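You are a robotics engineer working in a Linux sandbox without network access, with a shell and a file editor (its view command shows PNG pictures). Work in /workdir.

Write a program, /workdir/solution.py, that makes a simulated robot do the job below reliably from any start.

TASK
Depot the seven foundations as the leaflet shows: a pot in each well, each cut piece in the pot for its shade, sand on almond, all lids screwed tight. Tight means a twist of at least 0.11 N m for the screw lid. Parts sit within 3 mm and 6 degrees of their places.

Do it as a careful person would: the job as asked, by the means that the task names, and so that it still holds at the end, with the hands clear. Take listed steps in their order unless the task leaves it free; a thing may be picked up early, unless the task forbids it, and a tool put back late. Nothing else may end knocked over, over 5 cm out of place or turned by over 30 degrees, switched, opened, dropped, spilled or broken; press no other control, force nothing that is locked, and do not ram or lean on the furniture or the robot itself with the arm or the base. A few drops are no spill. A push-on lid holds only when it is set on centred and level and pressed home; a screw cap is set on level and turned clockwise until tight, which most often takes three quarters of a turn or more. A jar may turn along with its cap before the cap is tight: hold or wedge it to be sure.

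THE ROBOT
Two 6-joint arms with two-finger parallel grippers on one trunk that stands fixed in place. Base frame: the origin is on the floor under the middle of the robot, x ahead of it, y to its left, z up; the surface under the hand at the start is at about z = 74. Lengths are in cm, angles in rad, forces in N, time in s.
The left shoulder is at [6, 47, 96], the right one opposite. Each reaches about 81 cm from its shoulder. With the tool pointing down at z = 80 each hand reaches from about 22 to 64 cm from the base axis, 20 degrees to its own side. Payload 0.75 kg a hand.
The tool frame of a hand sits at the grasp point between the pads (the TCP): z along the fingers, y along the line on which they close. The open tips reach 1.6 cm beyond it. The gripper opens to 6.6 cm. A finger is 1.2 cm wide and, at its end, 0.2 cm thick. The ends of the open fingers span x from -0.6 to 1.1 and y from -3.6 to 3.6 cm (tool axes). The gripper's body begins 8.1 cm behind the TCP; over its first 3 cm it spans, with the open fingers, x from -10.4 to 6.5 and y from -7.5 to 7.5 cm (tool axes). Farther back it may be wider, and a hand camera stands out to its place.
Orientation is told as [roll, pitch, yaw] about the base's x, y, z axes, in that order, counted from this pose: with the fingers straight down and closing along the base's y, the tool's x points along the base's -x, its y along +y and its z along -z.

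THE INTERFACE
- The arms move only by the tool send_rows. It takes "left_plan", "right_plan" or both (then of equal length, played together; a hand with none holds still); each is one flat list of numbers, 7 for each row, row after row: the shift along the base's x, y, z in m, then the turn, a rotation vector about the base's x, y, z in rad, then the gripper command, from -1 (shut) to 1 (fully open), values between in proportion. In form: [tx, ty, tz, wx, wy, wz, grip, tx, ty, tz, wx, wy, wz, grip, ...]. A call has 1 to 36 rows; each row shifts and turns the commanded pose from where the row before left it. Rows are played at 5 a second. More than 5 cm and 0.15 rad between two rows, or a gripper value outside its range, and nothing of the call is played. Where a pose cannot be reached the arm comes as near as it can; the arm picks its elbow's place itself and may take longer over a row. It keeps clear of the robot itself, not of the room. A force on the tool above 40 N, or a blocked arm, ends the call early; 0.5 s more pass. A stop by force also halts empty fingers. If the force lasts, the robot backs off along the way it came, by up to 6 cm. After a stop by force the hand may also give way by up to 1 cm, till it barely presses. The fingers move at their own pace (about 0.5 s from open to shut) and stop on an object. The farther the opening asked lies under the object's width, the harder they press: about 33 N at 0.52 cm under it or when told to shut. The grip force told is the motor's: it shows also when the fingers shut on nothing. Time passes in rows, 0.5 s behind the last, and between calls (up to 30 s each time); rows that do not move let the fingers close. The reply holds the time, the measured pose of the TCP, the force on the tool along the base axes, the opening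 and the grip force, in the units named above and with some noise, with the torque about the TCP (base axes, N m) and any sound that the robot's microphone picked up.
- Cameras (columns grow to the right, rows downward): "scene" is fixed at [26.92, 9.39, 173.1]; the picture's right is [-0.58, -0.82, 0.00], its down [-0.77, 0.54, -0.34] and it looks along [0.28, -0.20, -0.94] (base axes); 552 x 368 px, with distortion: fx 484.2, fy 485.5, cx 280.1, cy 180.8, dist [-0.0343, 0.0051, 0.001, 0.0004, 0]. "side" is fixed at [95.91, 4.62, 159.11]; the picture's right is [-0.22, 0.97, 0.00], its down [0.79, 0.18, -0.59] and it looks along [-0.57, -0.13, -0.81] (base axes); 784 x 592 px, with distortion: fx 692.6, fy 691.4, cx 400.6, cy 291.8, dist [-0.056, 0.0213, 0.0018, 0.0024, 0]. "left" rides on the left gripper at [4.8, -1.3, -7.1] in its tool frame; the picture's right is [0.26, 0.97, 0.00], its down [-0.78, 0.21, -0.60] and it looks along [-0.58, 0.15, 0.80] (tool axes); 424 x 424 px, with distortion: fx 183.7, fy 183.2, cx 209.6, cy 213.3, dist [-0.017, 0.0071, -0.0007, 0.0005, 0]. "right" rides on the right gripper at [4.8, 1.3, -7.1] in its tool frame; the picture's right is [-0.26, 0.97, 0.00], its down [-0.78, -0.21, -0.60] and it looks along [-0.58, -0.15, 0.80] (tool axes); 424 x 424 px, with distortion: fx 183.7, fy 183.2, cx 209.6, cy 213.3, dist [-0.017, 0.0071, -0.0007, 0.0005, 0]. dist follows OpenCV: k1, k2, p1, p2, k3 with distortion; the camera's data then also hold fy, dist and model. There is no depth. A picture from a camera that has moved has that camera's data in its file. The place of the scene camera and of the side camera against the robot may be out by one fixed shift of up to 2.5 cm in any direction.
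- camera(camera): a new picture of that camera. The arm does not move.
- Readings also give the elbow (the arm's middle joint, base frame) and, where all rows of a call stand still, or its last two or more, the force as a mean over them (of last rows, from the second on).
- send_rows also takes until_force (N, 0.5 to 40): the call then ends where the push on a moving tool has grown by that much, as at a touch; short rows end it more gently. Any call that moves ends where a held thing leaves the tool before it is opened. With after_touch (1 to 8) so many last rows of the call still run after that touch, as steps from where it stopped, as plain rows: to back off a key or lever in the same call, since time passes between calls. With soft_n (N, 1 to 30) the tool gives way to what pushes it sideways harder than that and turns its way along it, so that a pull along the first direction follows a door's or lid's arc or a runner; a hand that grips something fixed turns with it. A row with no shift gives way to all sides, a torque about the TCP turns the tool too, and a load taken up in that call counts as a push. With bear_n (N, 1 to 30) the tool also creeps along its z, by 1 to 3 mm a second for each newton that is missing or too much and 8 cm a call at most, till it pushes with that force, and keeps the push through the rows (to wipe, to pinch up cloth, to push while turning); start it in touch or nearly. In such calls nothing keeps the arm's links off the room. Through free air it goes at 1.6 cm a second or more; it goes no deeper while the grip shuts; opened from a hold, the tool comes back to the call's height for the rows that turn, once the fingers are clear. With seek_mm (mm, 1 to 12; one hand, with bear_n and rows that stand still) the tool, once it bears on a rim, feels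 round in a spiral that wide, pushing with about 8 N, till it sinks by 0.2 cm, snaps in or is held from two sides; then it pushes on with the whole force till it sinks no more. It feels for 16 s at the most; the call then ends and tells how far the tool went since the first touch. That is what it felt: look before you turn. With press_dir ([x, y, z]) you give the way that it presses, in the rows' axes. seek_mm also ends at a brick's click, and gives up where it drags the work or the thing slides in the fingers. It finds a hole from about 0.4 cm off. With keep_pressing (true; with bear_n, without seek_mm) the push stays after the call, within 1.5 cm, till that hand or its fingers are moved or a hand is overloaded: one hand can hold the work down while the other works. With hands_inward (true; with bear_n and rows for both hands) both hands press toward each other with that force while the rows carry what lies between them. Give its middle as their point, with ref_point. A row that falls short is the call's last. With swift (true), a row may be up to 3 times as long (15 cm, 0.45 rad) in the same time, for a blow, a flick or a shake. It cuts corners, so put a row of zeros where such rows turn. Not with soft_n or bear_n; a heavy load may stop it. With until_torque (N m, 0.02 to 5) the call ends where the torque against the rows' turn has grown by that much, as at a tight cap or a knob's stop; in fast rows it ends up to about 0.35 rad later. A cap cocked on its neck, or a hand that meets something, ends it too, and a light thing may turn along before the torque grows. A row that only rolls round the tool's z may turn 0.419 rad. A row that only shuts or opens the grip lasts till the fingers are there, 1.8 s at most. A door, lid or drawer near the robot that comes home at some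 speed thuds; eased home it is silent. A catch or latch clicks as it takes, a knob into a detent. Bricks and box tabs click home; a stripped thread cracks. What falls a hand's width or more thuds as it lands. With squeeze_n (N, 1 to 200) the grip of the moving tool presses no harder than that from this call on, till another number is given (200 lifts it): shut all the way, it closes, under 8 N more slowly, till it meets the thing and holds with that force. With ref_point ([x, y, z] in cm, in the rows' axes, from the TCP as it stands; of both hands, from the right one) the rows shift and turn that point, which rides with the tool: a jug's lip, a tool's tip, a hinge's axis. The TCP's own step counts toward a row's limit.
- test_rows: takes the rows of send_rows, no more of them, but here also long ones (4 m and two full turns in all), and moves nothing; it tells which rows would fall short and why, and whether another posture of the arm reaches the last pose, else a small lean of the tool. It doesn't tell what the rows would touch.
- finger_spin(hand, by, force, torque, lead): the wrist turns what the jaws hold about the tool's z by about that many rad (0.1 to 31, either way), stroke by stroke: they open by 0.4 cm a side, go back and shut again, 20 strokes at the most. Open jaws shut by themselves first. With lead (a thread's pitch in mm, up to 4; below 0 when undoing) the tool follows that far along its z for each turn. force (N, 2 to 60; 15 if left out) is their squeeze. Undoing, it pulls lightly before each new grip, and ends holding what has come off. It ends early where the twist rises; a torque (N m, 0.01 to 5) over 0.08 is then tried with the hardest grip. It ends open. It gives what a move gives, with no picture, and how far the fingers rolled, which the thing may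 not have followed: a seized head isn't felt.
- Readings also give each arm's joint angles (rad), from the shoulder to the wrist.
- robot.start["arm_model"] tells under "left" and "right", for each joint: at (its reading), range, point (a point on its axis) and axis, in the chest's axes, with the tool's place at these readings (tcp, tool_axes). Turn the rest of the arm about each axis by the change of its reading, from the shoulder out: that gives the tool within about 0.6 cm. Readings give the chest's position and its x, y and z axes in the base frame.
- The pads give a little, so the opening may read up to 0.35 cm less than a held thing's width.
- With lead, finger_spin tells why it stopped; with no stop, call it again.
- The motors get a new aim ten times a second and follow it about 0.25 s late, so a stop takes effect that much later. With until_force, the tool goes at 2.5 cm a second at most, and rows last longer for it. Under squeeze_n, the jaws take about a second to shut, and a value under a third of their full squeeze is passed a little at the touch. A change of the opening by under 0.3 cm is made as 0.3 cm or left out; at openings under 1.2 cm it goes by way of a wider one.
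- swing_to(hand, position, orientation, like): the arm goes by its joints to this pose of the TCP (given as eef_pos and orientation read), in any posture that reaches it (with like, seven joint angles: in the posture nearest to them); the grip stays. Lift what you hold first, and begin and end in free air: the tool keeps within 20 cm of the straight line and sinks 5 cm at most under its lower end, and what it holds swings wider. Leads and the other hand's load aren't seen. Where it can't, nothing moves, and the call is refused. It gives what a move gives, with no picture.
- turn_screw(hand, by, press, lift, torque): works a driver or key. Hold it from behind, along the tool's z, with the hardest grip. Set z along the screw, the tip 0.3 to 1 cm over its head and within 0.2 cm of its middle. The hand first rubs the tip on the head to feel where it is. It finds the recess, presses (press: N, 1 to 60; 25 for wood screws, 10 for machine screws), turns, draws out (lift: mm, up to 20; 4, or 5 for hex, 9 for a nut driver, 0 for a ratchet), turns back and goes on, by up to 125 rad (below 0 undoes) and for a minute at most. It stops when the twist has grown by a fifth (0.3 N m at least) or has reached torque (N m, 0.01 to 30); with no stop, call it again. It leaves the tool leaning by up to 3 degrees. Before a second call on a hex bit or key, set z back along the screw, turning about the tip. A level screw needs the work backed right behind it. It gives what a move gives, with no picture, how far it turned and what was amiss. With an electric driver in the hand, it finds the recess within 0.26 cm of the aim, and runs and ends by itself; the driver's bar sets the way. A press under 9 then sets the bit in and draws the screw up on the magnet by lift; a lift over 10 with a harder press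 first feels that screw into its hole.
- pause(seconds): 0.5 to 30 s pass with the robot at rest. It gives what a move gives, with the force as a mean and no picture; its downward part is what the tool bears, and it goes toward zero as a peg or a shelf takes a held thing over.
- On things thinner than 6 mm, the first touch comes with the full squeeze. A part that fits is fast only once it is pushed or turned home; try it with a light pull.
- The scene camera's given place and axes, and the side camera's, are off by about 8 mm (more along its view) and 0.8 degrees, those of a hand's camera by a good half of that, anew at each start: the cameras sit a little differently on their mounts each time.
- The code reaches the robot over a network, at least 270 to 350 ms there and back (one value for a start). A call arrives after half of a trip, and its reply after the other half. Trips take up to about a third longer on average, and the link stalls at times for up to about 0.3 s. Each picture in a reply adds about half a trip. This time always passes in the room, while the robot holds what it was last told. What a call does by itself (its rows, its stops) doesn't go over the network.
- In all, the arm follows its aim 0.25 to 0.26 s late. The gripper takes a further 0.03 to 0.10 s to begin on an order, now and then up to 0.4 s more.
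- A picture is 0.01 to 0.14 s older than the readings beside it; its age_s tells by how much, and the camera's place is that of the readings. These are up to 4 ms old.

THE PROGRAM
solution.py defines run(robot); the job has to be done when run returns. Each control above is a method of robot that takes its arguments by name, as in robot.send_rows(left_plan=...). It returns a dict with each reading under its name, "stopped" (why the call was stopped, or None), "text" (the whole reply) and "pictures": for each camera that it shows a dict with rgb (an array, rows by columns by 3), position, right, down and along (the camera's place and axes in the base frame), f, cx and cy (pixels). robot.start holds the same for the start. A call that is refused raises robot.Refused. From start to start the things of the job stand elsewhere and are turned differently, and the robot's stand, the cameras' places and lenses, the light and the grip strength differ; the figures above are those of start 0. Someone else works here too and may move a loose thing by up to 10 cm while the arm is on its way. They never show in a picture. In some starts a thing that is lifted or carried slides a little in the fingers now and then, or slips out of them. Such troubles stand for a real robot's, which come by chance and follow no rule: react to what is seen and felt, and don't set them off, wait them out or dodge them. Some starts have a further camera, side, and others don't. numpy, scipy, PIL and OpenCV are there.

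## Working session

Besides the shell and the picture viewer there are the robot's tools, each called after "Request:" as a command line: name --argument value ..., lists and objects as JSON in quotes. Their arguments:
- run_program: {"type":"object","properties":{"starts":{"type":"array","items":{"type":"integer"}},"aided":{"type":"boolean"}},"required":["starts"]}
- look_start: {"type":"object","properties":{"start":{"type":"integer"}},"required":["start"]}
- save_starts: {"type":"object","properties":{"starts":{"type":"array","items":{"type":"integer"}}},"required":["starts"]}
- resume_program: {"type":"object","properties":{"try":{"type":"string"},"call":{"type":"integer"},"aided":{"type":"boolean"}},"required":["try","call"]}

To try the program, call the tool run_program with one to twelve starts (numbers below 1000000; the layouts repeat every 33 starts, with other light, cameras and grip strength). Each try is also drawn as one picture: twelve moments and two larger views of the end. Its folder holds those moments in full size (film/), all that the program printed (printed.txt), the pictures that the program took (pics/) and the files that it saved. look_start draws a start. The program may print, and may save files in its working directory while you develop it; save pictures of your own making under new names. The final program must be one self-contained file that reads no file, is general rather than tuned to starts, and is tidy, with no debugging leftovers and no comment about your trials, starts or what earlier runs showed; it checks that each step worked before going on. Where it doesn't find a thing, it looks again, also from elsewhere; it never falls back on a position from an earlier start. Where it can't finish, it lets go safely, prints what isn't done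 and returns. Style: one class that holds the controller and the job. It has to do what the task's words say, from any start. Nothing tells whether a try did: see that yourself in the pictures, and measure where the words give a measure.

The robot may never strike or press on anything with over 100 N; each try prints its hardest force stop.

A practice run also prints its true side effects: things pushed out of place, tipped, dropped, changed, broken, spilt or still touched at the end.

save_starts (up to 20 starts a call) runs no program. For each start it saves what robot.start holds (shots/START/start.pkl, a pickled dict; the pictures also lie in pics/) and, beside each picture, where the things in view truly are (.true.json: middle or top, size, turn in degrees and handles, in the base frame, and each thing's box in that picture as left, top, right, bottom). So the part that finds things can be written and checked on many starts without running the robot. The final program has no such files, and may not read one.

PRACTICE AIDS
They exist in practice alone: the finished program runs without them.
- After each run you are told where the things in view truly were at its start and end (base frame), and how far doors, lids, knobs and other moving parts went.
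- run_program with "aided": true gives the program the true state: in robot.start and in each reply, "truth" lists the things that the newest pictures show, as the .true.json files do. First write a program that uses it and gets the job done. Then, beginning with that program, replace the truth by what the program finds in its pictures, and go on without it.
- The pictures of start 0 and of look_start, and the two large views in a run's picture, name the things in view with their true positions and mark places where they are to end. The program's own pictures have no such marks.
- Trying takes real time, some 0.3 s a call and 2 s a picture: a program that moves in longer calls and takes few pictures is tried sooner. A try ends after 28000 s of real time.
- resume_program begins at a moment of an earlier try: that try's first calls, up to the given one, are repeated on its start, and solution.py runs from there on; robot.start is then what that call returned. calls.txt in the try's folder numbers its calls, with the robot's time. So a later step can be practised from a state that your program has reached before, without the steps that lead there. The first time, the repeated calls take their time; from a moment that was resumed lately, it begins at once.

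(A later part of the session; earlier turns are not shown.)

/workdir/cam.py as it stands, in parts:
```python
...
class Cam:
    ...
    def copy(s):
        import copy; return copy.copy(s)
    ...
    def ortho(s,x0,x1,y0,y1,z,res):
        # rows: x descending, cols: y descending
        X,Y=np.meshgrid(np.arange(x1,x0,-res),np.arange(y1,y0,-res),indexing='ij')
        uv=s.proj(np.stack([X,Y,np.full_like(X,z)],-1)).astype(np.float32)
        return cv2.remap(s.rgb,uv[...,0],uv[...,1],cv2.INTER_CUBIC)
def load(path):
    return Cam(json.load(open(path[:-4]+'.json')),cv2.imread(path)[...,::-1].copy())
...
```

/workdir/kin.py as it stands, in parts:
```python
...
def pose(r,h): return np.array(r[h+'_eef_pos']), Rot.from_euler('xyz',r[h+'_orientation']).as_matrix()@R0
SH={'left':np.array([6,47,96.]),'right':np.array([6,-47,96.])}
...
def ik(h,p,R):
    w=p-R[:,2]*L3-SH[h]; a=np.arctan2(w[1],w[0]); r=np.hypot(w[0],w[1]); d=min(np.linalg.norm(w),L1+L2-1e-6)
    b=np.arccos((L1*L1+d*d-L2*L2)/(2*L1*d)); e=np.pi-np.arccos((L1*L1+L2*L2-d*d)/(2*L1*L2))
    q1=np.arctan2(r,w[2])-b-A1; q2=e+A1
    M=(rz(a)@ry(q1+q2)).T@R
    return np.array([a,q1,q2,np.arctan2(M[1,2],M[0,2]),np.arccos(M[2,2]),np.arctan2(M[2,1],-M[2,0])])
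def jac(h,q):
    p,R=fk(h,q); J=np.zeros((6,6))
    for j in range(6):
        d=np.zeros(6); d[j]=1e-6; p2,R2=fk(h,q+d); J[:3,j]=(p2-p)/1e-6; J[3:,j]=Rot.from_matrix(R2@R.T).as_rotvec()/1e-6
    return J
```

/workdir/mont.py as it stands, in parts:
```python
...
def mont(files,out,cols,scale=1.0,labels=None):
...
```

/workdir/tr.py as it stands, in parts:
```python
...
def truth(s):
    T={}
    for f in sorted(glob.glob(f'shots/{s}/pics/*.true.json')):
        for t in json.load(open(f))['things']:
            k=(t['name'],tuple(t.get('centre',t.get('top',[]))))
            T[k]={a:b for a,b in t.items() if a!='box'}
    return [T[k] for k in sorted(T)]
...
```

```bash
cd /workdir; cat fix.py exbase.py t4.py; cat t8.py; cat tr.py
```

```text
from edge import *; from kin import *
G0=dict(mx0=-15,mx1=13,my=28,px0=-4.7,px1=2.6,py=18.6,pz=76.1,pitch=6.28,well=1.87,sx0=-3.4,sx1=-2.4,sy=1.8,rx0=7.4,rx1=11.8,ry=17.3,rz=77.0,sr=1.03,wx=0.,wy=1.87)
Z=np.array([0,0,1.])
def rect(x0,x1,y0,y1,z,sg,step,trim):
    return [seg([x0,y0,z],[x0,y1,z],[sg,0,0],step,trim),seg([x1,y0,z],[x1,y1,z],[-sg,0,0],step,trim),
            seg([x0,y0,z],[x1,y0,z],[0,sg,0],step,trim),seg([x0,y1,z],[x1,y1,z],[0,-sg,0],step,trim)]
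def lin(a,b,d,n,t0=0.05,t1=0.95):
    a,b=np.array(a,float),np.array(b,float); t=np.linspace(t0,t1,n)[:,None]; return np.c_[a+t*(b-a),np.tile((b-a)/np.linalg.norm(b-a),(n,1)),np.tile(d,(n,1))]
def rct(x0,x1,y0,y1,z,sg,nx,ny,tx,ty):
    return [lin([x0,y0,z],[x0,y1,z],[sg,0,0],ny,ty,1-ty),lin([x1,y0,z],[x1,y1,z],[-sg,0,0],ny,ty,1-ty),
            lin([x0,y0,z],[x1,y0,z],[0,sg,0],nx,tx,1-tx),lin([x0,y1,z],[x1,y1,z],[0,-sg,0],nx,tx,1-tx)]
def model(g,p):
    E=[];N=[]
    def add(n,L):
        for k,e in enumerate(L): E.append(e); N.extend([n+str(k)]*len(e))
    add('mat',rct(g['mx0'],g['mx1'],-g['my'],g['my'],74.8,-1,24,48,.07,.04))
    add('pal',rct(g['px0'],g['px1'],-g['py'],g['py'],g['pz'],1,6,60,.25,.06))
    add('rack',rct(g['rx0'],g['rx1'],-g['ry'],g['ry'],g['rz'],1,6,40,.1,.02))
    for k in range(6):
        y=(2.5-k)*g['pitch']
        add('sw',rct(g['sx0'],g['sx1'],y-g['sy'],y+g['sy'],g['pz'],-1,2,8,.35,.08))
        add('well',rct(g['wx']-g['well'],g['wx']+g['well'],y-g['wy'],y+g['wy'],g['pz'],-1,6,6,.12,.12))
    for k in range(7):
        c=np.array([9.6,15-5*k,0]); d=c-p; d[2]=0; D=np.linalg.norm(d); d/=D; s=min(g['sr']/D,0.9); L=[]
        for sg in(1,-1):
            n=sg*np.array([-d[1],d[0],0])*np.sqrt(1-s*s)-d*s
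            L.append(lin(c+n*g['sr']+Z*77.8,c+n*g['sr']+Z*80.7,n,6))
        add('stick',L)
    return np.concatenate(E),np.array(N)
def fmask(c,w):
    """c: camera in tool frame"""
    m=np.zeros(c.rgb.shape[:2],np.uint8)
    for sg in(1,-1):
        P=np.array([[.8,0,1.68],[.8,.21,1.68],[-.17,0,1.66],[-2.4,.6,-4.5],[-3,.8,-6.3],[1.54,1.77,-2],[2.2,3.6,-2.6],[2.2,7,-2.6],[1.8,.5,-4.5],[-1,1,-7.5],[0,7,-6]])
        P[:,1]=sg*(P[:,1]+w/2)
        cv2.fillConvexPoly(m,cv2.convexHull(np.clip(c.proj(P),-2000,2000).round().astype(np.int32)),1)
    return cv2.dilate(m,np.ones((7,7),np.uint8))
def free(c,uv,E):
    ok=inside(c,uv,E); u=np.clip(uv.round().astype(int),0,np.array(c.mask.shape[::-1])-1)
    return ok&(c.mask[u[:,1],u[:,0]]==0)
def coarse(c,E):
    g=cv2.GaussianBlur(c.im,(0,0),2.); gx=cv2.Sobel(g,-1,1,0)/8; gy=cv2.Sobel(g,-1,0,1)/8
    m=np.hypot(gx,gy); k=(1-cv2.dilate(c.mask,np.ones((5,5),np.uint8)))/(m+4); G=np.dstack([gx*k,gy*k])
    best=(-1e9,None)
    uv,n=normals(c,E); ok=inside(c,uv,E,-30); E=E[ok]; n=n[ok]
    rng=np.random.default_rng(0)
    for a in np.arange(-5,5.1,1.):
      for b in np.arange(-5,5.1,1.):
        for cc in np.arange(-3,3.1,1.5):
            w=np.radians([a,b,cc]); x=np.r_[np.cross(w,c.p-c.pivot),w]; u=c.moved(x).proj(E[:,:3]).round().astype(int)
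            k=(u>=0).all(1)&(u<424).all(1); d=(G[u[k,1],u[k,0]]*n[k]).sum(1); s=(np.maximum(d,0)**2).sum()
            if s>best[0]: best=(s,x)
    return best[1]
def refine(c,g,x,reaches=(8,6,4,3,2,2,1.5)):
    for reach in reaches:
        cc=c.moved(x); E,N=model(g,cc.p); uv,n=normals(cc,E); ok=free(cc,uv,E); E,N,uv,n=E[ok],N[ok],uv[ok],n[ok]
        off,st=search(c.im,uv,n,reach); J=np.stack([((c.moved(x+d).proj(E[:,:3])-uv)*n).sum(1)/1e-4 for d in np.eye(6)*1e-4],1)
        dx=np.zeros(6); pr=1/np.array([2,2,2,.1,.1,.1])**2
        for k in range(4):
            W=(st>0)/(1+((off-J@dx)/(0.3*reach))**2)**2/0.5**2
            H=J.T@(J*W[:,None])+np.diag(pr); dx=np.linalg.solve(H,J.T@(W*off)-pr*x)
        x=x+dx
    r=off-J@dx
    return x,H,((st>0)&(np.abs(r)<1)).mean(),len(r)
import pickle, time
class C:
    def __init__(s,robot):
        s.robot=robot; s.r=robot.start; s.cmd={h:pose(s.r,h) for h in('left','right')}; s.g={'left':1.,'right':1.}; s.log=[]
    def go(s,h,p,R,g=None,step=3.0,hold=0,tag='',**kw):
        p0,Ra=s.cmd[h]; d=np.array(p,float)-p0; w=Rot.from_matrix(R@Ra.T).as_rotvec()
        n=max(1,int(np.ceil(max(np.linalg.norm(d)/step,np.linalg.norm(w)/0.14))))
        if g is not None: s.g[h]=g
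        rows=(list(d/100/n)+list(w/n)+[s.g[h]])*n+([0.]*6+[s.g[h]])*hold
        s.r=s.robot.send_rows(**{h+'_plan':[float(x) for x in rows]},**kw)
        s.cmd[h]=(np.array(p,float),R)
        if s.r['stopped']: print('stopped',s.r['stopped'])
        s.log.append(('go',h,np.array(p,float),R,s.r,tag))
    def look(s,c):
        s.p=s.robot.camera(camera=c); s.log.append(('cam',c,s.p['pictures'][c],s.r,s.cmd.get(c)))
    def save(s): pickle.dump(s.log,open('log.pkl','wb'))
from edge import *; from kin import *
from scipy.optimize import least_squares
from scipy.sparse import lil_matrix
from mont import mont
np.set_printoptions(precision=3,suppress=True,linewidth=200)
M=pickle.load(open('mount.pkl','rb'))
M['left'][:3]=[4.8,-1.27,-7.05]; M['right'][:3]=[4.8,1.27,-7.05]
def tc(h,d):
    c=Cam(d); c.p=M[h][:3].copy(); c.R=Rot.from_rotvec(M[h][3:6]).as_matrix(); return c
D=[]
for s in range(33):
    st=pickle.load(open(f'shots/{s}/start.pkl','rb'))
    for h in('left','right'):
        ims=[(st['pictures'][h]['rgb'].mean(-1).astype(np.float32),6.6)]
        if s in(0,9,14):
            L=pickle.load(open(f'runs/006_start{s}/log.pkl','rb')); G={}
            for e in L:
                if e[0]=='cam' and e[1]==h: G.setdefault(round(e[3][h+'_gripper_width'],1),[]).append(e[2]['rgb'].mean(-1))
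            ims=[(np.percentile(G[k],85,axis=0).astype(np.float32),k) for k in G if len(G[k])>3]
        D.append((s,h,tc(h,st['pictures'][h]),ims))
def lin(a,b,d,n,t0=0.05,t1=0.95):
    a,b=np.array(a),np.array(b); t=np.linspace(t0,t1,n)[:,None]; return np.c_[a+t*(b-a),np.tile((b-a)/np.linalg.norm(b-a),(n,1)),np.tile(d,(n,1))]
def model(g,w,h):
    E=[]
    for sg in(1,-1):
        f=lambda x,y,z:np.array([x,sg*(w/2+y),z])
        A=f(*g[0:3]);B=f(*g[3:6]);C=f(g[6],g[7],-4.5);Dd=f(g[8],g[9],-2.); A2=f(g[0],g[10],g[2])
        E+=[lin(B,C,[0,-sg,0],20,0.04,1),lin(A2,Dd,[0,0,1],20,0.04,1),lin(A,B,[0,-sg,0],8,0.25,0.75)]
    return np.concatenate(E)
g=np.array([0.6,0.1,1.6,-0.5,0.1,1.6,-2.8,0.9,1.,2.9,0.15]); X=np.zeros((len(D),6)); g0=g.copy()
for it,reach in enumerate([14,14,10,8,6,4,3,2,2]):
    obs=[]
    for i,(s,h,c,ims) in enumerate(D):
        for im,w in ims:
            E=model(g,w,h); cc=c.moved(X[i]); uv,n=normals(cc,E); off,st=search(im,uv,n,reach,6)
            ok=(st>0)&inside(cc,uv,E)&(samp(im,uv+(off-3)[:,None]*n)<85)
            if w<4: ok[(48 if h=='left' else 0):(96 if h=='left' else 48)]=False
            obs.append((i,w,ok,(uv+off[:,None]*n)[ok],n[ok]))
    def res(v):
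        g=v[:11]; X=v[11:].reshape(-1,6); r=[]
        for i,w,ok,uv,n in obs: r.append(((D[i][2].moved(X[i]).proj(model(g,w,D[i][1])[ok,:3])-uv)*n).sum(1)/0.5)
        return np.concatenate(r+[(X/np.array([.25]*3+[.005]*3)).ravel(),(g-g0)/1.])
    v=np.r_[g,X.ravel()]
    for k in range(2):
        r=res(v); J=np.zeros((len(r),len(v))); idx=np.concatenate([np.full(o[2].sum(),o[0]) for o in obs]); no=len(idx)
        for j in range(11): d=np.zeros(len(v)); d[j]=1e-4; J[:,j]=(res(v+d)-r)/1e-4
        idx2=np.r_[idx,np.repeat(np.arange(len(D)),6)]
        for j in range(6): d=np.zeros(len(v)); d[11+j::6]=1e-5; J[np.arange(len(idx2)),11+6*idx2+j]=((res(v+d)-r)/1e-5)[:len(idx2)]
        W=np.ones(len(r)); W[:no]=1/(1+(r[:no]/max(1,reach/2))**2)
        v=v-np.linalg.solve(J.T@(J*W[:,None]),J.T@(W*r))
    g=v[:11]; X=v[11:].reshape(-1,6)
    print(reach,g,np.median(np.abs(r[:no]))*0.5,no)
print(X.std(0),X.mean(0))
for i,(s,h,c,ims) in enumerate(D):
    if s in(0,9,14): print(s,h,X[i])
pickle.dump({(d[0],d[1]):x for d,x in zip(D,X)},open('mounts.pkl','wb'))
o=[]
for i in(18,19):
    for im,w in D[i][3]:
        c=D[i][2].moved(X[i]); c.rgb=np.repeat(im[...,None],3,-1).astype(np.uint8); o.append(draw(c,model(g,w,D[i][1]),2)[280:700,100:740,::-1].copy())
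mont(o,'v/a.png',3,0.9)
from fix import *
from scipy.optimize import least_squares
np.set_printoptions(precision=2,suppress=True,linewidth=200)
rows=pickle.load(open('rows.pkl','rb'))
def levers(h,q):
    R=rz(q[0])@ry(q[1]); e=R@UP; R=R@ry(q[2]); w=e+R[:,2]*L2; R4=R@rz(q[3]); R5=R4@ry(q[4]); R6=R5@rz(q[5])
    hand=w+R5[:,2]*9-R6[:,0]*1.0; u=rz(q[0])[:,0]
    t2=(0.8*e@u/2+0.8*(e+w)@u/2+1.0*hand@u)/100; t3=(0.8*(w-e)@u/2+1.0*(hand-e)@u)/40
    m=np.cross(hand-w,[0,0,-1])/9
    return np.array([0,t2,t3,m@R[:,2],m@R4[:,1],m@R5[:,2]])
def pred(h,r,v,key):
    q=r[key]; d=np.clip((r['qc']-q-np.array([-2,-3,-8,5,2,-3])*1e-3)/(np.array([3,15,7,4,4,4])*1e-3),-1,1)
    p,R=fk(h,q+v[:6]+v[6:12]*levers(h,q)+v[12:18]*d)
    return p+v[18:21]+R@v[21:24],R
for key in('q','q2'):
 for name,sd in(('offs',[.1]*6+[1e-6]*12+[1e-4]*6),('offs+base',[.1]*6+[1e-6]*12+[.5]*3+[1e-4]*3),('offs+base+tool',[.1]*6+[1e-6]*12+[.5]*3+[.1]*3),('+grav',[.1]*6+[.02]*6+[1e-6]*6+[.5]*3+[.1]*3),('+back',[.1]*6+[.02]*6+[.005]*6+[.5]*3+[.1]*3)):
  print(key,name); allr=[]
  for s in(0,9,14):
    for h in('left','right'):
        S=[r for r in rows if r['s']==s and r['h']==h and r['Q']>0.6]
        def f(v):
            o=[]
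            for r in S:
                p,R=pred(h,r,v*sd,key); o.append(np.r_[(p-r['p'])/0.03,np.degrees(Rot.from_matrix(R@r['R'].T).as_rotvec())/0.1])
            return np.r_[np.ravel(o),v]
        o=least_squares(f,np.zeros(24),loss='soft_l1',f_scale=2); e=o.fun[:-24].reshape(-1,6)*([.3]*3+[.1]*3); allr.append(e)
        if name=='+back' and key=='q': print('    ',s,h,(o.x*sd*([1000]*18+[10]*6)).round(1))
  print('  rms mm/deg',np.sqrt((np.concatenate(allr)**2).mean(0)))
import json,glob
def truth(s):
    T={}
    for f in sorted(glob.glob(f'shots/{s}/pics/*.true.json')):
        for t in json.load(open(f))['things']:
            k=(t['name'],tuple(t.get('centre',t.get('top',[]))))
            T[k]={a:b for a,b in t.items() if a!='box'}
    return [T[k] for k in sorted(T)]
if __name__=='__main__':
    import sys
    for s in sys.argv[1:]:
        print('---',s)
        for t in truth(s): print(t)
```

View /workdir/start0/pics/000_scene.png

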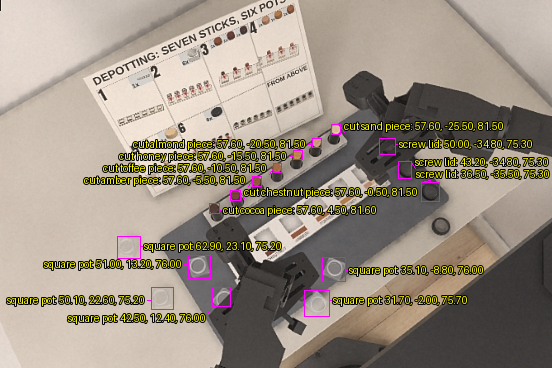

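View /workdir/start0/pics/000_side.png

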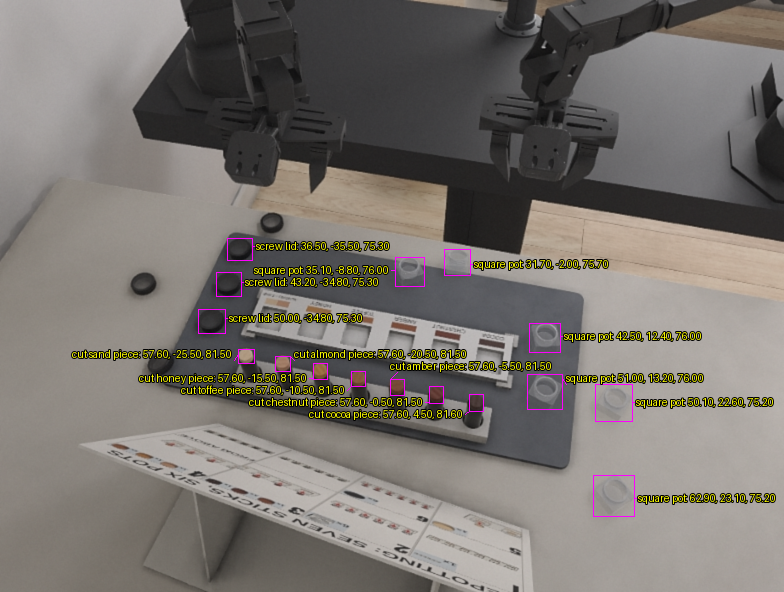

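```bash
cd /workdir; ls runs/005_start0/pics | head -80; cat mont.py up.py; cat runs/005_start0/calls.txt | head -50; cat summ.py
```

```text
000_left.json
000_left.png
000_right.json
000_right.png
000_scene.json
000_scene.png
000_side.json
000_side.png
003_left.json
003_left.png
006_left.json
006_left.png
014_left.json
014_left.png
018_left.json
018_left.png
022_left.json
022_left.png
024_left.json
024_left.png
027_left.json
027_left.png
029_left.json
029_left.png
032_left.json
032_left.png
033_side.json
033_side.png
037_right.json
037_right.png
040_right.json
040_right.png
043_right.json
043_right.png
045_right.json
045_right.png
046_side.json
046_side.png
import cv2,numpy as np,sys,os
def mont(files,out,cols,scale=1.0,labels=None):
    ims=[]
    for i,f in enumerate(files):
        im=cv2.imread(f) if isinstance(f,str) else f
        if im is None: continue
        im=cv2.resize(im,None,fx=scale,fy=scale,interpolation=cv2.INTER_CUBIC if scale>1 else cv2.INTER_AREA)
        l=labels[i] if labels else (f if isinstance(f,str) else str(i))
        cv2.putText(im,str(l)[-40:],(4,14),0,0.45,(0,0,255),1)
        ims.append(im)
    h=max(i.shape[0] for i in ims); w=max(i.shape[1] for i in ims)
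    rows=(len(ims)+cols-1)//cols
    M=np.zeros((rows*h,cols*w,3),np.uint8)
    for k,im in enumerate(ims):
        M[k//cols*h:k//cols*h+im.shape[0],k%cols*w:k%cols*w+im.shape[1]]=im
    cv2.imwrite(out,M)
if __name__=='__main__':
    mont(sys.argv[4:],sys.argv[1],int(sys.argv[2]),float(sys.argv[3]))
import sys, cv2
# usage: up.py in out scale [x0 y0 x1 y1]
im=cv2.imread(sys.argv[1]); s=float(sys.argv[3])
if len(sys.argv)>4:
    x0,y0,x1,y1=map(int,sys.argv[4:8]); im=im[y0:y1,x0:x1]
cv2.imwrite(sys.argv[2],cv2.resize(im,None,fx=s,fy=s,interpolation=cv2.INTER_CUBIC))
1 2.1 s send_rows
2 4.3 s send_rows
3 4.7 s camera
4 6.6 s send_rows
5 7.0 s camera
6 8.5 s send_rows
7 9.9 s send_rows
8 11.3 s send_rows
9 12.8 s send_rows
10 14.2 s send_rows
11 15.6 s send_rows
12 15.9 s camera
13 17.9 s send_rows
14 20.2 s send_rows
15 20.5 s camera
16 22.3 s send_rows
17 25.0 s send_rows
18 25.3 s camera
19 27.1 s send_rows
20 27.4 s camera
21 30.0 s send_rows
22 30.3 s camera
23 33.1 s send_rows
24 33.4 s camera
25 35.8 s send_rows
26 36.1 s camera
27 36.6 s camera
28 40.1 s send_rows
29 43.0 s send_rows
30 43.3 s camera
31 45.1 s send_rows
32 47.5 s send_rows
33 47.8 s camera
34 51.6 s send_rows
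35 51.9 s camera
36 55.7 s send_rows
37 56.0 s camera
38 56.5 s camera
from tr import truth
import pickle,numpy as np
for s in range(33):
    T=truth(s)
    st=pickle.load(open(f'shots/{s}/start.pkl','rb'))
    pc=[t for t in T if 'cut' in t['name']]
    pc.sort(key=lambda t:-t['centre'][1])
    print(s,'cams',list(st['pictures']),'n',len(T),'pieces',pc[0]['centre'],pc[-1]['centre'],''.join(t['name'][4:6]+' ' for t in pc), 'chest',st['chest position'])
    print('   pots',[(t['centre'][0],t['centre'][1],t['tilt']) for t in T if 'pot' in t['name']])
    print('   lids',[(t['centre'][0],t['centre'][1],t['tilt']) for t in T if 'lid' in t['name']], [t['name'] for t in T if not any(k in t['name'] for k in ('pot','lid','cut'))])
```

```bash
cd /workdir; python tr.py 0; cat e3.py; cat t9.py
```

```text
--- 0
{'name': 'cut almond piece', 'centre': [57.6, -20.5, 81.5], 'size': [1.8, 1.8, 0.9], 'yaw': -90.0, 'tilt': 0, 'foot_top_z': [81.0, 82.0]}
{'name': 'cut amber piece', 'centre': [57.6, -5.5, 81.5], 'size': [1.8, 1.8, 1.0], 'yaw': -90.0, 'tilt': 0, 'foot_top_z': [81.0, 82.0]}
{'name': 'cut chestnut piece', 'centre': [57.6, -0.5, 81.5], 'size': [1.8, 1.8, 1.0], 'yaw': -90.0, 'tilt': 0, 'foot_top_z': [81.0, 82.1]}
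{'name': 'cut cocoa piece', 'centre': [57.6, 4.5, 81.6], 'size': [1.8, 1.8, 1.0], 'yaw': -90.0, 'tilt': 0, 'foot_top_z': [81.0, 82.1]}
{'name': 'cut honey piece', 'centre': [57.6, -15.5, 81.5], 'size': [1.8, 1.8, 0.9], 'yaw': -90.0, 'tilt': 0, 'foot_top_z': [81.0, 82.0]}
{'name': 'cut sand piece', 'centre': [57.6, -25.5, 81.5], 'size': [1.8, 1.8, 0.9], 'yaw': -90.0, 'tilt': 0, 'foot_top_z': [81.0, 81.9]}
{'name': 'cut toffee piece', 'centre': [57.6, -10.5, 81.5], 'size': [1.8, 1.8, 1.0], 'yaw': -90.0, 'tilt': 0, 'foot_top_z': [81.0, 82.0]}
{'name': 'screw lid', 'centre': [36.5, -35.5, 75.3], 'size': [3.7, 3.7, 1.1], 'yaw': -96.0, 'tilt': 0, 'foot_top_z': [74.8, 75.9]}
{'name': 'screw lid', 'centre': [43.2, -34.8, 75.3], 'size': [3.7, 3.7, 1.1], 'yaw': -90.0, 'tilt': 0, 'foot_top_z': [74.8, 75.9]}
{'name': 'screw lid', 'centre': [50.0, -34.8, 75.3], 'size': [3.7, 3.7, 1.1], 'yaw': -90.0, 'tilt': 0, 'foot_top_z': [74.8, 75.9]}
{'name': 'square pot', 'centre': [31.7, -2.0, 75.7], 'size': [3.6, 3.6, 2.4], 'yaw': -167.0, 'tilt': 17, 'foot_top_z': [73.9, 77.5]}
{'name': 'square pot', 'centre': [35.1, -8.8, 76.0], 'size': [3.6, 3.6, 2.4], 'yaw': -148.0, 'tilt': 0, 'foot_top_z': [74.8, 77.2]}
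{'name': 'square pot', 'centre': [42.5, 12.4, 76.0], 'size': [3.6, 3.6, 2.4], 'yaw': 16.0, 'tilt': 0, 'foot_top_z': [74.8, 77.2]}
{'name': 'square pot', 'centre': [50.1, 22.6, 75.2], 'size': [3.6, 3.6, 2.4], 'yaw': 67.0, 'tilt': 0, 'foot_top_z': [74.0, 76.4]}
{'name': 'square pot', 'centre': [51.0, 13.2, 76.0], 'size': [3.6, 3.6, 2.4], 'yaw': 163.0, 'tilt': 0, 'foot_top_z': [74.8, 77.2]}
{'name': 'square pot', 'centre': [62.9, 23.1, 75.2], 'size': [3.6, 3.6, 2.4], 'yaw': -46.0, 'tilt': 0, 'foot_top_z': [74.0, 76.4]}
def run(robot):
    c=C(robot); h='left'
    c.go('right',[30,-35,100],tool(0,0))
    p=np.array([46,6,88.]); R=tool(0,10); c.go(h,p,R); q0=ik(h,p,R)
    def play(qs,tag):
        rows=[]
        for q in qs:
            p,R=fk(h,q); p0,Ra=c.cmd[h]; rows+=list((p-p0)/100)+list(Rot.from_matrix(R@Ra.T).as_rotvec())+[1.]; c.cmd[h]=(p,R)
        r=robot.send_rows(left_plan=[float(x) for x in rows]); pm,Rm=pose(r,h); qq=ik(h,pm,Rm)
        print(tag,((qs[-1]-qq)*1000).round(1),'mm',((pm-p)*10).round(1),r['left_ft_force'])
    np.set_printoptions(suppress=True,linewidth=200)
    for k in range(4):
        play([q0-0.02,q0-0.04,q0-0.06,q0-0.06,q0-0.04,q0-0.02,q0],'rep')
    for k in range(4):
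        play([q0-0.02,q0-0.04,q0-0.06,q0-0.06,q0-0.04,q0-0.025,q0-0.015,q0-0.008,q0-0.003,q0],'slow')
    A=np.array([5,20,10,7,7,7])*1e-3
    for k in range(6):
        q=q0+(k//2)*0.002
        play([q+A*a*np.array([1,1,-1,1,1,1]) for a in(1.5,0,-1.3,0,1.1,0,-.9,0,.7,-.5,0)],'dith')
    for k in range(3): play([q]*10,'hold')
    for k in range(3): play([q],'hold1')
    def cart(ps,tag):
        play([ik(h,p,R) for p in ps],tag)
    for k in range(3):
        cart([p+[0,0,z] for z in(1,2,3,4,4,3,2,1.5,1,.5,0)],'down')
    for k in range(8): cart([p+[0.07*k,0,0]],'x')
    for k in range(5): cart([p+[0.49,0,-0.1*k]],'z')
from fix import *
from tr import truth
from mont import mont
g,D=pickle.load(open('ba2.pkl','rb'))
def circ(r,z,n=40):
    a=np.linspace(0,2*np.pi,n,endpoint=False); return np.c_[r*np.cos(a),r*np.sin(a),np.full(n,z)]
def sq(z):
    t=np.linspace(-1.5,1.5,8); o=np.full(8,1.8); zz=np.full(8,z); return np.concatenate([np.c_[t,o,zz],np.c_[t,-o,zz],np.c_[o,t,zz],np.c_[-o,t,zz]])
C=[]
for c,x in D:
    cc=c.moved(x)
    for t in truth(c.info['s']):
        if 'pot' in t['name'] and t['tilt']==0:
            P=np.array(t['centre'])-c.info['org']-[0.08,0,1.2]; uv=cc.proj(P+[0,0,1.2]); d=np.linalg.norm(P-cc.p)
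            if (uv>45).all() and (uv<380).all() and not c.mask[int(uv[1])-20:int(uv[1])+20,int(uv[0])-20:int(uv[0])+20].any(): C.append((d,cc,P,t,uv))
C.sort(key=lambda a:a[0]); print(len(C),[round(c[0]) for c in C[:40]])
o=[]
for d,cc,P,t,uv in C[:6]:
    w=int(184*3.6/((P-cc.p)@cc.R[:,2]))+4; sc=280/w
    M=np.array([[sc,0,280-uv[0]*sc],[0,sc,280-uv[1]*sc]]); im=cv2.warpAffine(cc.rgb,M,(560,560),flags=cv2.INTER_CUBIC).astype(np.float32)
    m=np.median(im.reshape(-1,3),0); im=np.clip((im-m)*2+100,0,255).astype(np.uint8)
    for Q,col in((circ(1.5,2.4),(255,0,0)),(circ(1.3,2.4),(255,0,0)),(circ(1.5,1.6),(0,255,0)),(sq(0),(0,0,255)),(sq(1.6),(0,255,0)),(circ(1.3,0.4),(255,255,0))):
        for u in cc.proj(Q@rz(np.radians(t['yaw'])).T+P): cv2.circle(im,tuple((M@np.r_[u,1]).round().astype(int).tolist()),1,col,-1)
    o.append(im[...,::-1].copy())
mont(o,'v/a.png',3)
```

```bash
cd /workdir; python mont.py v/a.png 4 1 runs/005_start0/pics/0{03,06,14,18,22,24,27,29,32}_left.png runs/005_start0/pics/0{37,40,43}_right.png; python summ.py | cut -c1-330 | grep -v cams | head -70
```

```text
   pots [(31.7, -2.0, 17), (35.1, -8.8, 0), (42.5, 12.4, 0), (50.1, 22.6, 0), (51.0, 13.2, 0), (62.9, 23.1, 0)]
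   lids [(36.5, -35.5, 0), (43.2, -34.8, 0), (50.0, -34.8, 0)] []
   pots [(31.2, -26.2, 14), (33.3, 6.4, 0), (36.1, -6.5, 0), (38.3, 28.5, 0), (55.5, 17.5, 0), (64.1, 27.9, 0)]
   lids [(43.2, -29.8, 0), (49.1, -28.1, 0), (60.0, -33.1, 19)] []
   pots [(29.4, 13.6, 0), (32.6, 23.6, 15), (42.0, 20.9, 0), (51.5, 18.5, 0), (54.1, 28.4, 0), (61.3, 30.4, 0)]
   lids [(44.0, -27.9, 0), (50.0, -29.8, 0), (59.4, -27.2, 0)] []
   pots [(29.7, 5.4, 0), (30.2, -27.8, 0), (35.0, 33.7, 0), (52.5, 17.6, 0), (59.4, 27.2, 0), (62.0, 20.1, 15)]
   lids [(36.6, -39.3, 0), (43.2, -29.8, 0), (48.7, -32.8, 0)] []
   pots [(31.8, -14.4, 18), (33.6, 29.2, 0), (33.8, 7.9, 0), (36.2, -6.0, 0), (48.4, 28.6, 0), (59.0, 28.2, 0)]
   lids [(43.2, -29.8, 0), (50.0, -29.8, 0), (53.6, -38.1, 0)] []
   pots [(29.4, 14.8, 0), (30.8, -2.0, 11), (43.7, 16.2, 0), (45.6, 23.5, 0), (49.8, 15.2, 0), (65.0, 21.5, 0)]
   lids [(43.2, -34.8, 0), (48.7, -38.3, 0), (49.0, -48.2, 0)] []
   pots [(29.6, 12.0, 0), (36.8, 29.4, 0), (36.9, 15.9, 0), (48.1, 30.1, 0), (51.9, 16.9, 0), (59.3, 22.3, 0)]
   lids [(43.1, -31.4, 0), (49.8, -33.1, 0), (53.2, -41.8, 0)] []
   pots [(32.1, 6.5, 18), (33.4, 23.0, 26), (38.8, 12.4, 0), (42.9, 20.5, 0), (44.7, 31.1, 0), (57.1, 20.1, 0)]
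   lids [(43.0, -28.8, 0), (50.0, -29.8, 0), (56.3, -26.3, 0)] []
   pots [(30.3, 11.4, 0), (30.7, -3.3, 0), (32.1, 4.8, 22), (38.6, 13.8, 0), (43.1, 21.1, 0), (67.4, 24.8, 0)]
   lids [(43.2, -29.8, 0), (49.0, -27.6, 0), (64.8, -35.9, 0)] []
   pots [(31.2, 15.5, 13), (32.6, 27.2, 0), (37.1, 3.0, 0), (47.1, 21.3, 0), (51.9, 32.3, 0), (67.2, 19.6, 0)]
   lids [(43.2, -29.8, 0), (46.9, -40.0, 0), (50.0, -29.8, 0)] []
   pots [(31.5, 4.9, 14), (35.3, -4.2, 0), (38.9, 19.6, 0), (39.6, 28.5, 0), (51.2, 30.0, 0), (60.5, 24.7, 15)]
   lids [(43.2, -29.8, 0), (50.7, -31.4, 0), (59.0, -27.6, 0)] []
   pots [(28.7, 12.7, 0), (30.2, -21.1, 0), (30.4, 18.3, 0), (42.3, 31.9, 0), (43.2, 24.1, 14), (55.4, 19.6, 0)]
   lids [(43.2, -28.0, 0), (50.0, -29.8, 0), (58.6, -38.9, 0)] []
   pots [(35.5, 4.7, 0), (36.4, -8.1, 0), (36.4, 13.1, 0), (42.5, 27.1, 0), (48.0, 13.7, 0), (60.0, 23.8, 0)]
   lids [(29.5, -23.2, 0), (43.2, -34.8, 0), (50.0, -34.8, 0)] []
   pots [(29.7, 8.3, 0), (30.3, 15.5, 0), (33.2, -5.9, 0), (33.2, 29.9, 0), (43.3, 19.6, 0), (46.4, 33.8, 0)]
   lids [(35.0, -34.3, 18), (43.2, -29.8, 0), (50.0, -29.8, 0)] []
   pots [(29.3, 21.1, 0), (35.8, 9.7, 0), (43.7, 34.7, 0), (44.1, 27.5, 0), (52.8, 30.4, 0), (62.3, 29.1, 0)]
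   lids [(43.2, -29.8, 0), (49.3, -31.5, 0), (51.4, -39.6, 0)] []
   pots [(28.7, -6.4, 0), (33.3, -27.4, 0), (36.4, 0.2, 0), (38.0, 8.8, 0), (38.9, 24.4, 0), (64.0, 21.9, 0)]
   lids [(43.2, -34.8, 0), (48.7, -44.2, 0), (50.0, -34.8, 0)] []
   pots [(31.6, 6.3, 15), (38.1, -9.2, 0), (38.2, -18.3, 0), (43.1, 14.8, 0), (44.9, 23.0, 0), (57.2, 18.4, 21)]
   lids [(44.2, -37.3, 0), (50.0, -34.8, 0), (68.7, -42.2, 0)] []
   pots [(30.6, -9.9, 14), (32.1, 10.5, 22), (37.1, 22.9, 21), (44.6, 21.3, 0), (54.9, 27.3, 0), (56.8, 18.8, 0)]
   lids [(44.8, -29.1, 0), (50.0, -29.8, 0), (56.7, -25.9, 0)] []
   pots [(31.5, 9.5, 15), (32.1, 22.3, 27), (37.9, -9.7, 0), (47.8, 29.5, 0), (57.4, 17.7, 0), (64.7, 26.6, 0)]
   lids [(32.1, -20.6, 20), (43.2, -29.8, 0), (50.0, -29.8, 0)] []
   pots [(30.0, 17.7, 0), (34.2, -3.7, 0), (36.3, 30.4, 0), (48.7, 20.7, 0), (58.5, 31.6, 0), (71.9, 25.2, 0)]
   lids [(38.1, -15.6, 0), (43.2, -29.8, 0), (50.0, -29.8, 0)] []
   pots [(30.4, -4.4, 0), (34.7, 13.8, 0), (41.6, 32.6, 0), (50.8, 29.2, 0), (51.9, 23.6, 17), (65.4, 27.9, 0)]
   lids [(43.1, -31.9, 0), (50.0, -29.8, 0), (57.2, -42.6, 0)] []
   pots [(37.6, -14.2, 0), (38.8, 0.4, 0), (38.8, 16.5, 0), (53.2, 18.5, 0), (53.3, 8.8, 0), (64.3, 15.7, 0)]
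   lids [(43.2, -39.8, 0), (43.7, -50.2, 0), (50.0, -39.8, 0)] []
   pots [(35.8, 2.8, 11), (38.1, -19.0, 0), (42.5, -4.3, 0), (46.1, 20.5, 0), (60.3, 7.2, 0), (67.1, 10.4, 17)]
   lids [(48.2, -39.8, 0), (53.9, -38.4, 0), (66.2, -47.5, 0)] []
   pots [(30.4, -8.6, 0), (33.3, -0.8, 0), (37.3, 9.9, 0), (43.1, 31.4, 0), (51.7, 29.0, 0), (58.6, 29.8, 0)]
   lids [(43.2, -29.8, 0), (50.0, -29.8, 0), (59.9, -33.8, 17)] []
   pots [(30.7, -6.9, 11), (31.0, 18.4, 12), (33.4, 27.3, 0), (37.3, -7.2, 0), (41.7, 27.6, 0), (59.9, 16.2, 0)]
   lids [(43.2, -29.8, 0), (47.0, -40.0, 0), (50.0, -29.8, 0)] []
   pots [(30.8, -4.7, 12), (36.6, 21.5, 0), (38.1, -3.5, 0), (41.7, 12.4, 0), (55.2, 25.0, 0), (62.7, 22.9, 0)]
   lids [(33.8, -43.0, 0), (43.2, -34.8, 0), (50.0, -34.8, 0)] []
   pots [(29.8, -29.9, 0), (33.7, 6.0, 0), (33.8, 30.8, 0), (46.2, 28.4, 0), (46.4, 17.0, 0), (53.1, 27.5, 0)]
   lids [(43.2, -29.8, 0), (49.1, -37.2, 0), (50.0, -29.8, 0)] []
   pots [(29.5, 15.6, 0), (33.4, -8.1, 0), (43.2, 24.0, 16), (49.1, 29.0, 0), (49.4, 17.0, 0), (65.2, 25.9, 0)]
   lids [(43.2, -29.8, 0), (50.0, -29.8, 0), (57.5, -32.8, 0)] []
   pots [(30.1, 12.0, 0), (30.6, -6.2, 11), (32.1, 18.6, 18), (37.5, -9.8, 0), (41.6, 23.4, 0), (61.6, 18.0, 21)]
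   lids [(38.8, -43.7, 0), (43.2, -34.8, 0), (50.0, -33.6, 0)] []
   pots [(27.4, -5.5, 23), (29.6, 6.9, 0), (30.4, 29.8, 0), (32.6, 16.5, 0), (43.3, 31.5, 0), (59.8, 30.2, 0)]
   lids [(33.8, -40.8, 0), (38.2, -29.8, 0), (43.8, -32.1, 0)] []
   pots [(30.1, 7.5, 0), (31.2, 1.3, 14), (35.2, 18.8, 0), (36.7, -8.4, 0), (49.4, 23.6, 15), (66.1, 26.9, 0)]
   lids [(43.1, -41.5, 0), (43.2, -29.8, 0), (50.0, -29.8, 0)] []
   pots [(28.9, 9.3, 0), (29.4, -18.9, 0), (33.9, 28.4, 0), (35.3, -7.0, 0), (47.6, 20.7, 0), (54.9, 27.2, 0)]
   lids [(37.7, -22.9, 0), (43.2, -29.8, 0), (50.0, -29.8, 0)] []
   pots [(29.9, -14.4, 0), (30.9, -30.9, 0), (38.1, 22.1, 0), (38.2, -24.3, 0), (49.5, 19.0, 0), (56.4, 18.6, 0)]
   lids [(43.2, -39.8, 0), (49.9, -43.2, 0), (66.0, -40.4, 0)] []
```

View /workdir/v/a.png

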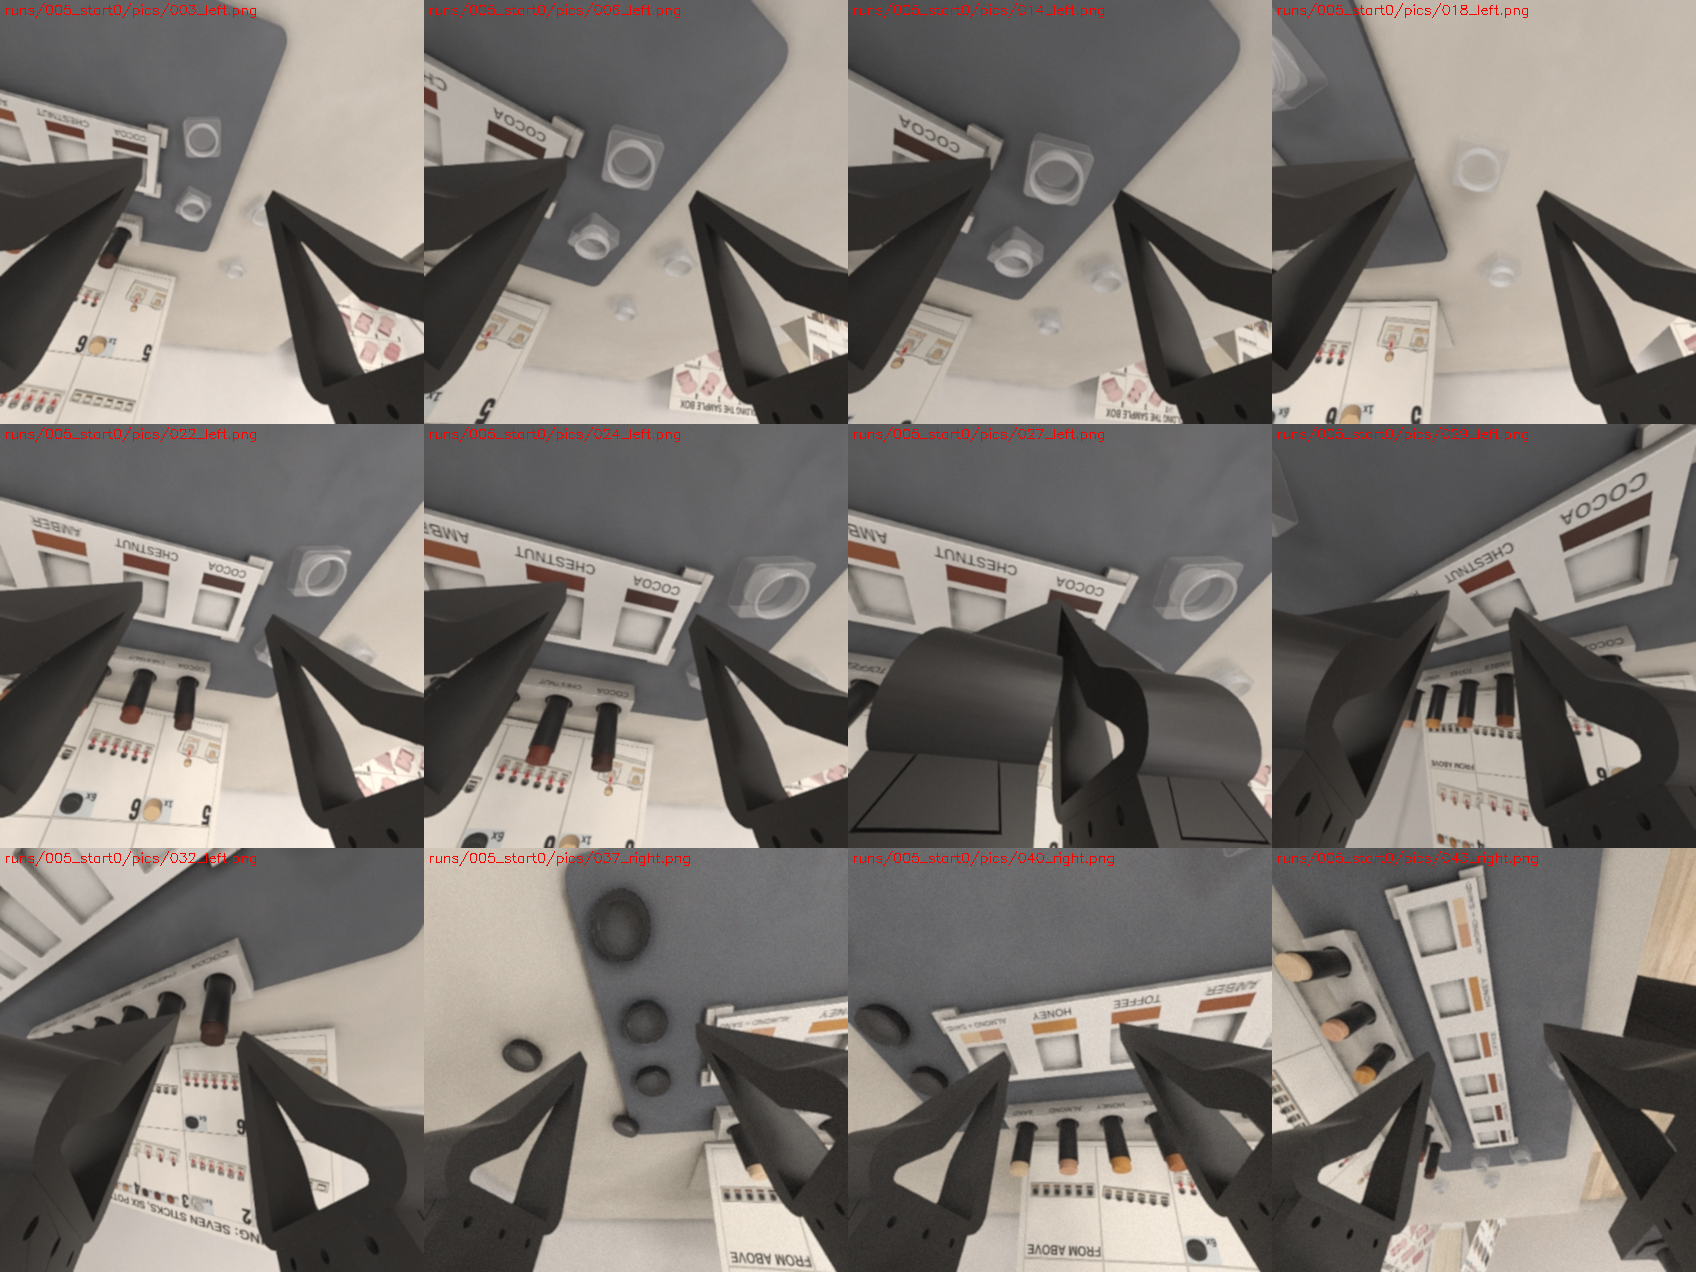

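```bash
cd /workdir; cat > t10.py <<'E'
from kin import *
import pickle
np.set_printoptions(precision=3,suppress=True,linewidth=200)
for s in (0,9,14):
    L=pickle.load(open(f'runs/006_start{s}/log.pkl','rb'))
    for h in('left','right'):
        E=[];T=[];Q=[]
        for e in L:
            if e[0]=='go' and e[1]==h:
                r=e[4]; p,R=pose(r,h); q=ik(h,p,R); qc=ik(h,e[2],e[3]); J=jac(h,q); J[:3]/=100
                if np.linalg.norm(p-R[:,2]*L3-SH[h])>58.5: continue
                E.append(qc-q); T.append(J.T@np.r_[r[h+'_ft_force'],r[h+'_moment']]); Q.append(q)
        E=np.array(E);T=np.array(T)
        o=[]
        for j in range(6):
            A=np.c_[E[:,j],np.ones(len(E))]; k=np.linalg.lstsq(A,T[:,j],rcond=None)[0]; o.append((k[0],-k[1]/k[0]*1000,np.std(A@k-T[:,j]),E[:,j].std()*1000,T[:,j].std(),T[:,j].mean(),E[:,j].mean()*1000))
        print(s,h,len(E)); print(np.array(o).T)
import collections
print(collections.Counter(tuple(np.round(pickle.load(open(f'shots/{s}/start.pkl','rb'))['chest position'],0)) for s in range(33)))
st=pickle.load(open('shots/3/start.pkl','rb')); print(st.keys()); print(st['arm_model']); print({k:v for k,v in st['pictures']['left'].items() if k!='rgb'})
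E
python t10.py
cat > t11.py <<'E'
from cam import *
from tr import truth
from mont import mont
o=[]
for s in range(33):
    st=pickle.load(open(f'shots/{s}/start.pkl','rb')); T=truth(s)
    pc=np.array([t['centre'] for t in T if 'cut' in t['name']]).mean(0); org=pc-[9.5,0,0]
    c=Cam(st['pictures']['scene'])
    im=c.ortho(org[0]-25,org[0]+50,org[1]-55,org[1]+65,74.5,0.4)
    o.append(im[...,::-1].copy())
mont(o,'v/a.png',6,1.0)
E
python t11.py
```

```text
0 left 70
[[-15.402 -44.97  -82.186   8.604  13.705  -1.629]
 [ -1.286   2.776  -0.312  16.978  -5.513 -14.824]
 [  0.316   0.841   1.398   0.119   1.058   0.036]
 [  3.474  15.065  11.15    6.365  11.593   5.152]
 [  0.32    1.08    1.672   0.131   1.07    0.037]
 [  0.025   0.227   0.034  -0.005  -0.027  -0.004]
 [ -2.923  -2.267  -0.72   16.446  -7.509 -12.383]]
0 right 71
[[-16.299 -39.964 -75.747   2.063  16.123  -1.712]
 [  0.669   6.523  -5.137   0.383  -2.059   6.494]
 [  0.32    0.812   1.371   0.166   1.037   0.031]
 [  4.223  14.738  13.588   8.98   11.053   7.065]
 [  0.328   1.003   1.714   0.167   1.052   0.033]
 [ -0.037   0.255   0.2    -0.014   0.064  -0.   ]
 [  2.932   0.151  -7.773  -6.586   1.94    6.598]]
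9 left 70
[[  -5.39   -48.46  -129.402   -1.96    11.638   -0.105]
 [  -1.056    3.971   -6.375    0.429   -8.189  -68.9  ]
 [   0.369    0.83     1.305    0.105    1.132    0.038]
 [   3.7     14.401    9.532    6.554    8.556    5.383]
 [   0.369    1.084    1.796    0.106    1.136    0.038]
 [  -0.001    0.326    0.237   -0.016    0.092   -0.007]
 [  -0.851   -2.75    -8.208    8.719   -0.265   -4.462]]
9 right 71
[[ -9.2   -43.726 -58.607   0.603  12.574  -1.287]
 [  2.076   5.221 -10.366   0.501   1.971  15.79 ]
 [  0.319   0.729   1.389   0.138   1.007   0.035]
 [  3.456  14.994  13.898   6.485  13.499   6.204]
 [  0.321   0.98    1.611   0.138   1.021   0.036]
 [ -0.042   0.203   0.064  -0.009  -0.021   0.003]
 [  6.629   0.574 -11.463 -14.661   0.275  13.693]]
14 left 70
[[  -2.697  -47.324 -109.648    3.117   12.444   -1.715]
 [ -10.453    5.136   -8.392   21.81    -4.605  -12.06 ]
 [   0.344    0.832    1.35     0.124    1.11     0.037]
 [   4.418   14.114   10.174    6.804   10.215    6.379]
 [   0.344    1.067    1.751    0.125    1.117    0.039]
 [  -0.019    0.314    0.204   -0.025    0.064   -0.003]
 [  -3.528   -1.502  -10.254   13.649    0.512  -10.249]]
14 right 71
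[[ -8.768 -47.919 -65.898  -1.279   9.413   0.171]
 [  4.796   4.633  -3.148 -14.565  -8.405  13.37 ]
 [  0.336   0.747   1.426   0.133   1.034   0.03 ]
 [  3.597  14.019  13.081   7.166  13.419   7.018]
 [  0.337   1.004   1.667   0.133   1.042   0.03 ]
 [ -0.006   0.276   0.212   0.      0.052  -0.   ]
 [  5.439  -1.136  -6.364 -14.766  -2.832  13.02 ]]
Counter({(np.float64(-0.0), np.float64(-0.0), np.float64(96.0)): 33})
dict_keys(['stopped', 'text', 'time_s', 'left_eef_pos', 'left_orientation', 'left_ft_force', 'left_moment', 'left_gripper_width', 'left_grip_force', 'left_joint angles', 'left_elbow', 'right_eef_pos', 'right_orientation', 'right_ft_force', 'right_moment', 'right_gripper_width', 'right_grip_force', 'right_joint angles', 'right_elbow', 'chest position', 'chest axes', 'pictures', 'arm_model'])
{'left': {'at': [0.9259, 0.38118, 0.0, 1.27653, 0.00122, 1.50063, 0.92153], 'range': [[-3.05433, 3.05433], [-1.81514, 1.22173], [0.0, 0.0], [0.03491, 3.10669], [-3.05433, 3.05433], [-1.8326, 2.19911], [-3.05433, 3.05433]], 'point': [[6.0, 47.0, -4.81], [6.0, 47.0, 0.0], [6.0, 47.0, 0.0], [16.03, 33.66, 25.63], [28.01, 17.74, 23.89], [34.0, 9.78, 23.02], [33.88, 9.91, 12.55]], 'axis': [[0.0, 0.0, -1.0], [0.7992, 0.6011, 0.0], [0.0, 0.0, 0.0], [0.7992, 0.6011, 0.0], [-0.5988, 0.7961, 0.0869], [0.7991, 0.6012, -0.0013], [0.0111, -0.0126, 0.9999]], 'slides': [False, False, False, False, False, False, False], 'tcp': [33.78, 10.03, 3.05], 'tool_axes': [[-0.9999, 0.0034, 0.0103], [0.0035, 0.9999, 0.0126], [-0.0103, 0.0126, -0.9999]]}, 'right': {'at': [0.71768, 0.17139, 0.0, 1.58546, 0.00017, 1.40028, 0.71244], 'range': [[-3.05433, 3.05433], [-1.81514, 1.22173], [0.0, 0.0], [0.03491, 3.10669], [-3.05433, 3.05433], [-1.8326, 2.19911], [-3.05433, 3.05433]], 'point': [[6.0, -47.0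, -4.8], [6.0, -47.0, 0.0], [6.0, -47.0, 0.0], [14.28, -39.78, 28.54], [29.08, -26.85, 24.85], [36.49, -20.39, 23.0], [36.36, -20.49, 12.52]], 'axis': [[0.0, 0.0, 1.0], [-0.6576, 0.7533, 0.0], [0.0, 0.0, 0.0], [-0.6576, 0.7533, 0.0], [0.7403, 0.6463, -0.185], [-0.6576, 0.7534, 0.0002], [-0.0118, -0.01, -0.9999]], 'slides': [False, False, False, False, False, False, False], 'tcp': [36.26, -20.59, 3.02], 'tool_axes': [[-0.9999, -0.0044, 0.0111], [-0.0045, 0.9999, -0.01], [-0.011, -0.01, -0.9999]]}}
{'position': array([ 29.01,   8.59, 106.07]), 'right': array([-0.252,  0.968,  0.014]), 'down': array([0.783, 0.196, 0.59 ]), 'along': array([ 0.569,  0.16 , -0.807]), 'f': 183.7, 'cx': 209.6, 'cy': 213.3, 'fy': 183.2, 'dist': array([-0.017,  0.007, -0.001,  0.001,  0.   ]), 'model': 'radial', 'age_s': 0.076}
```

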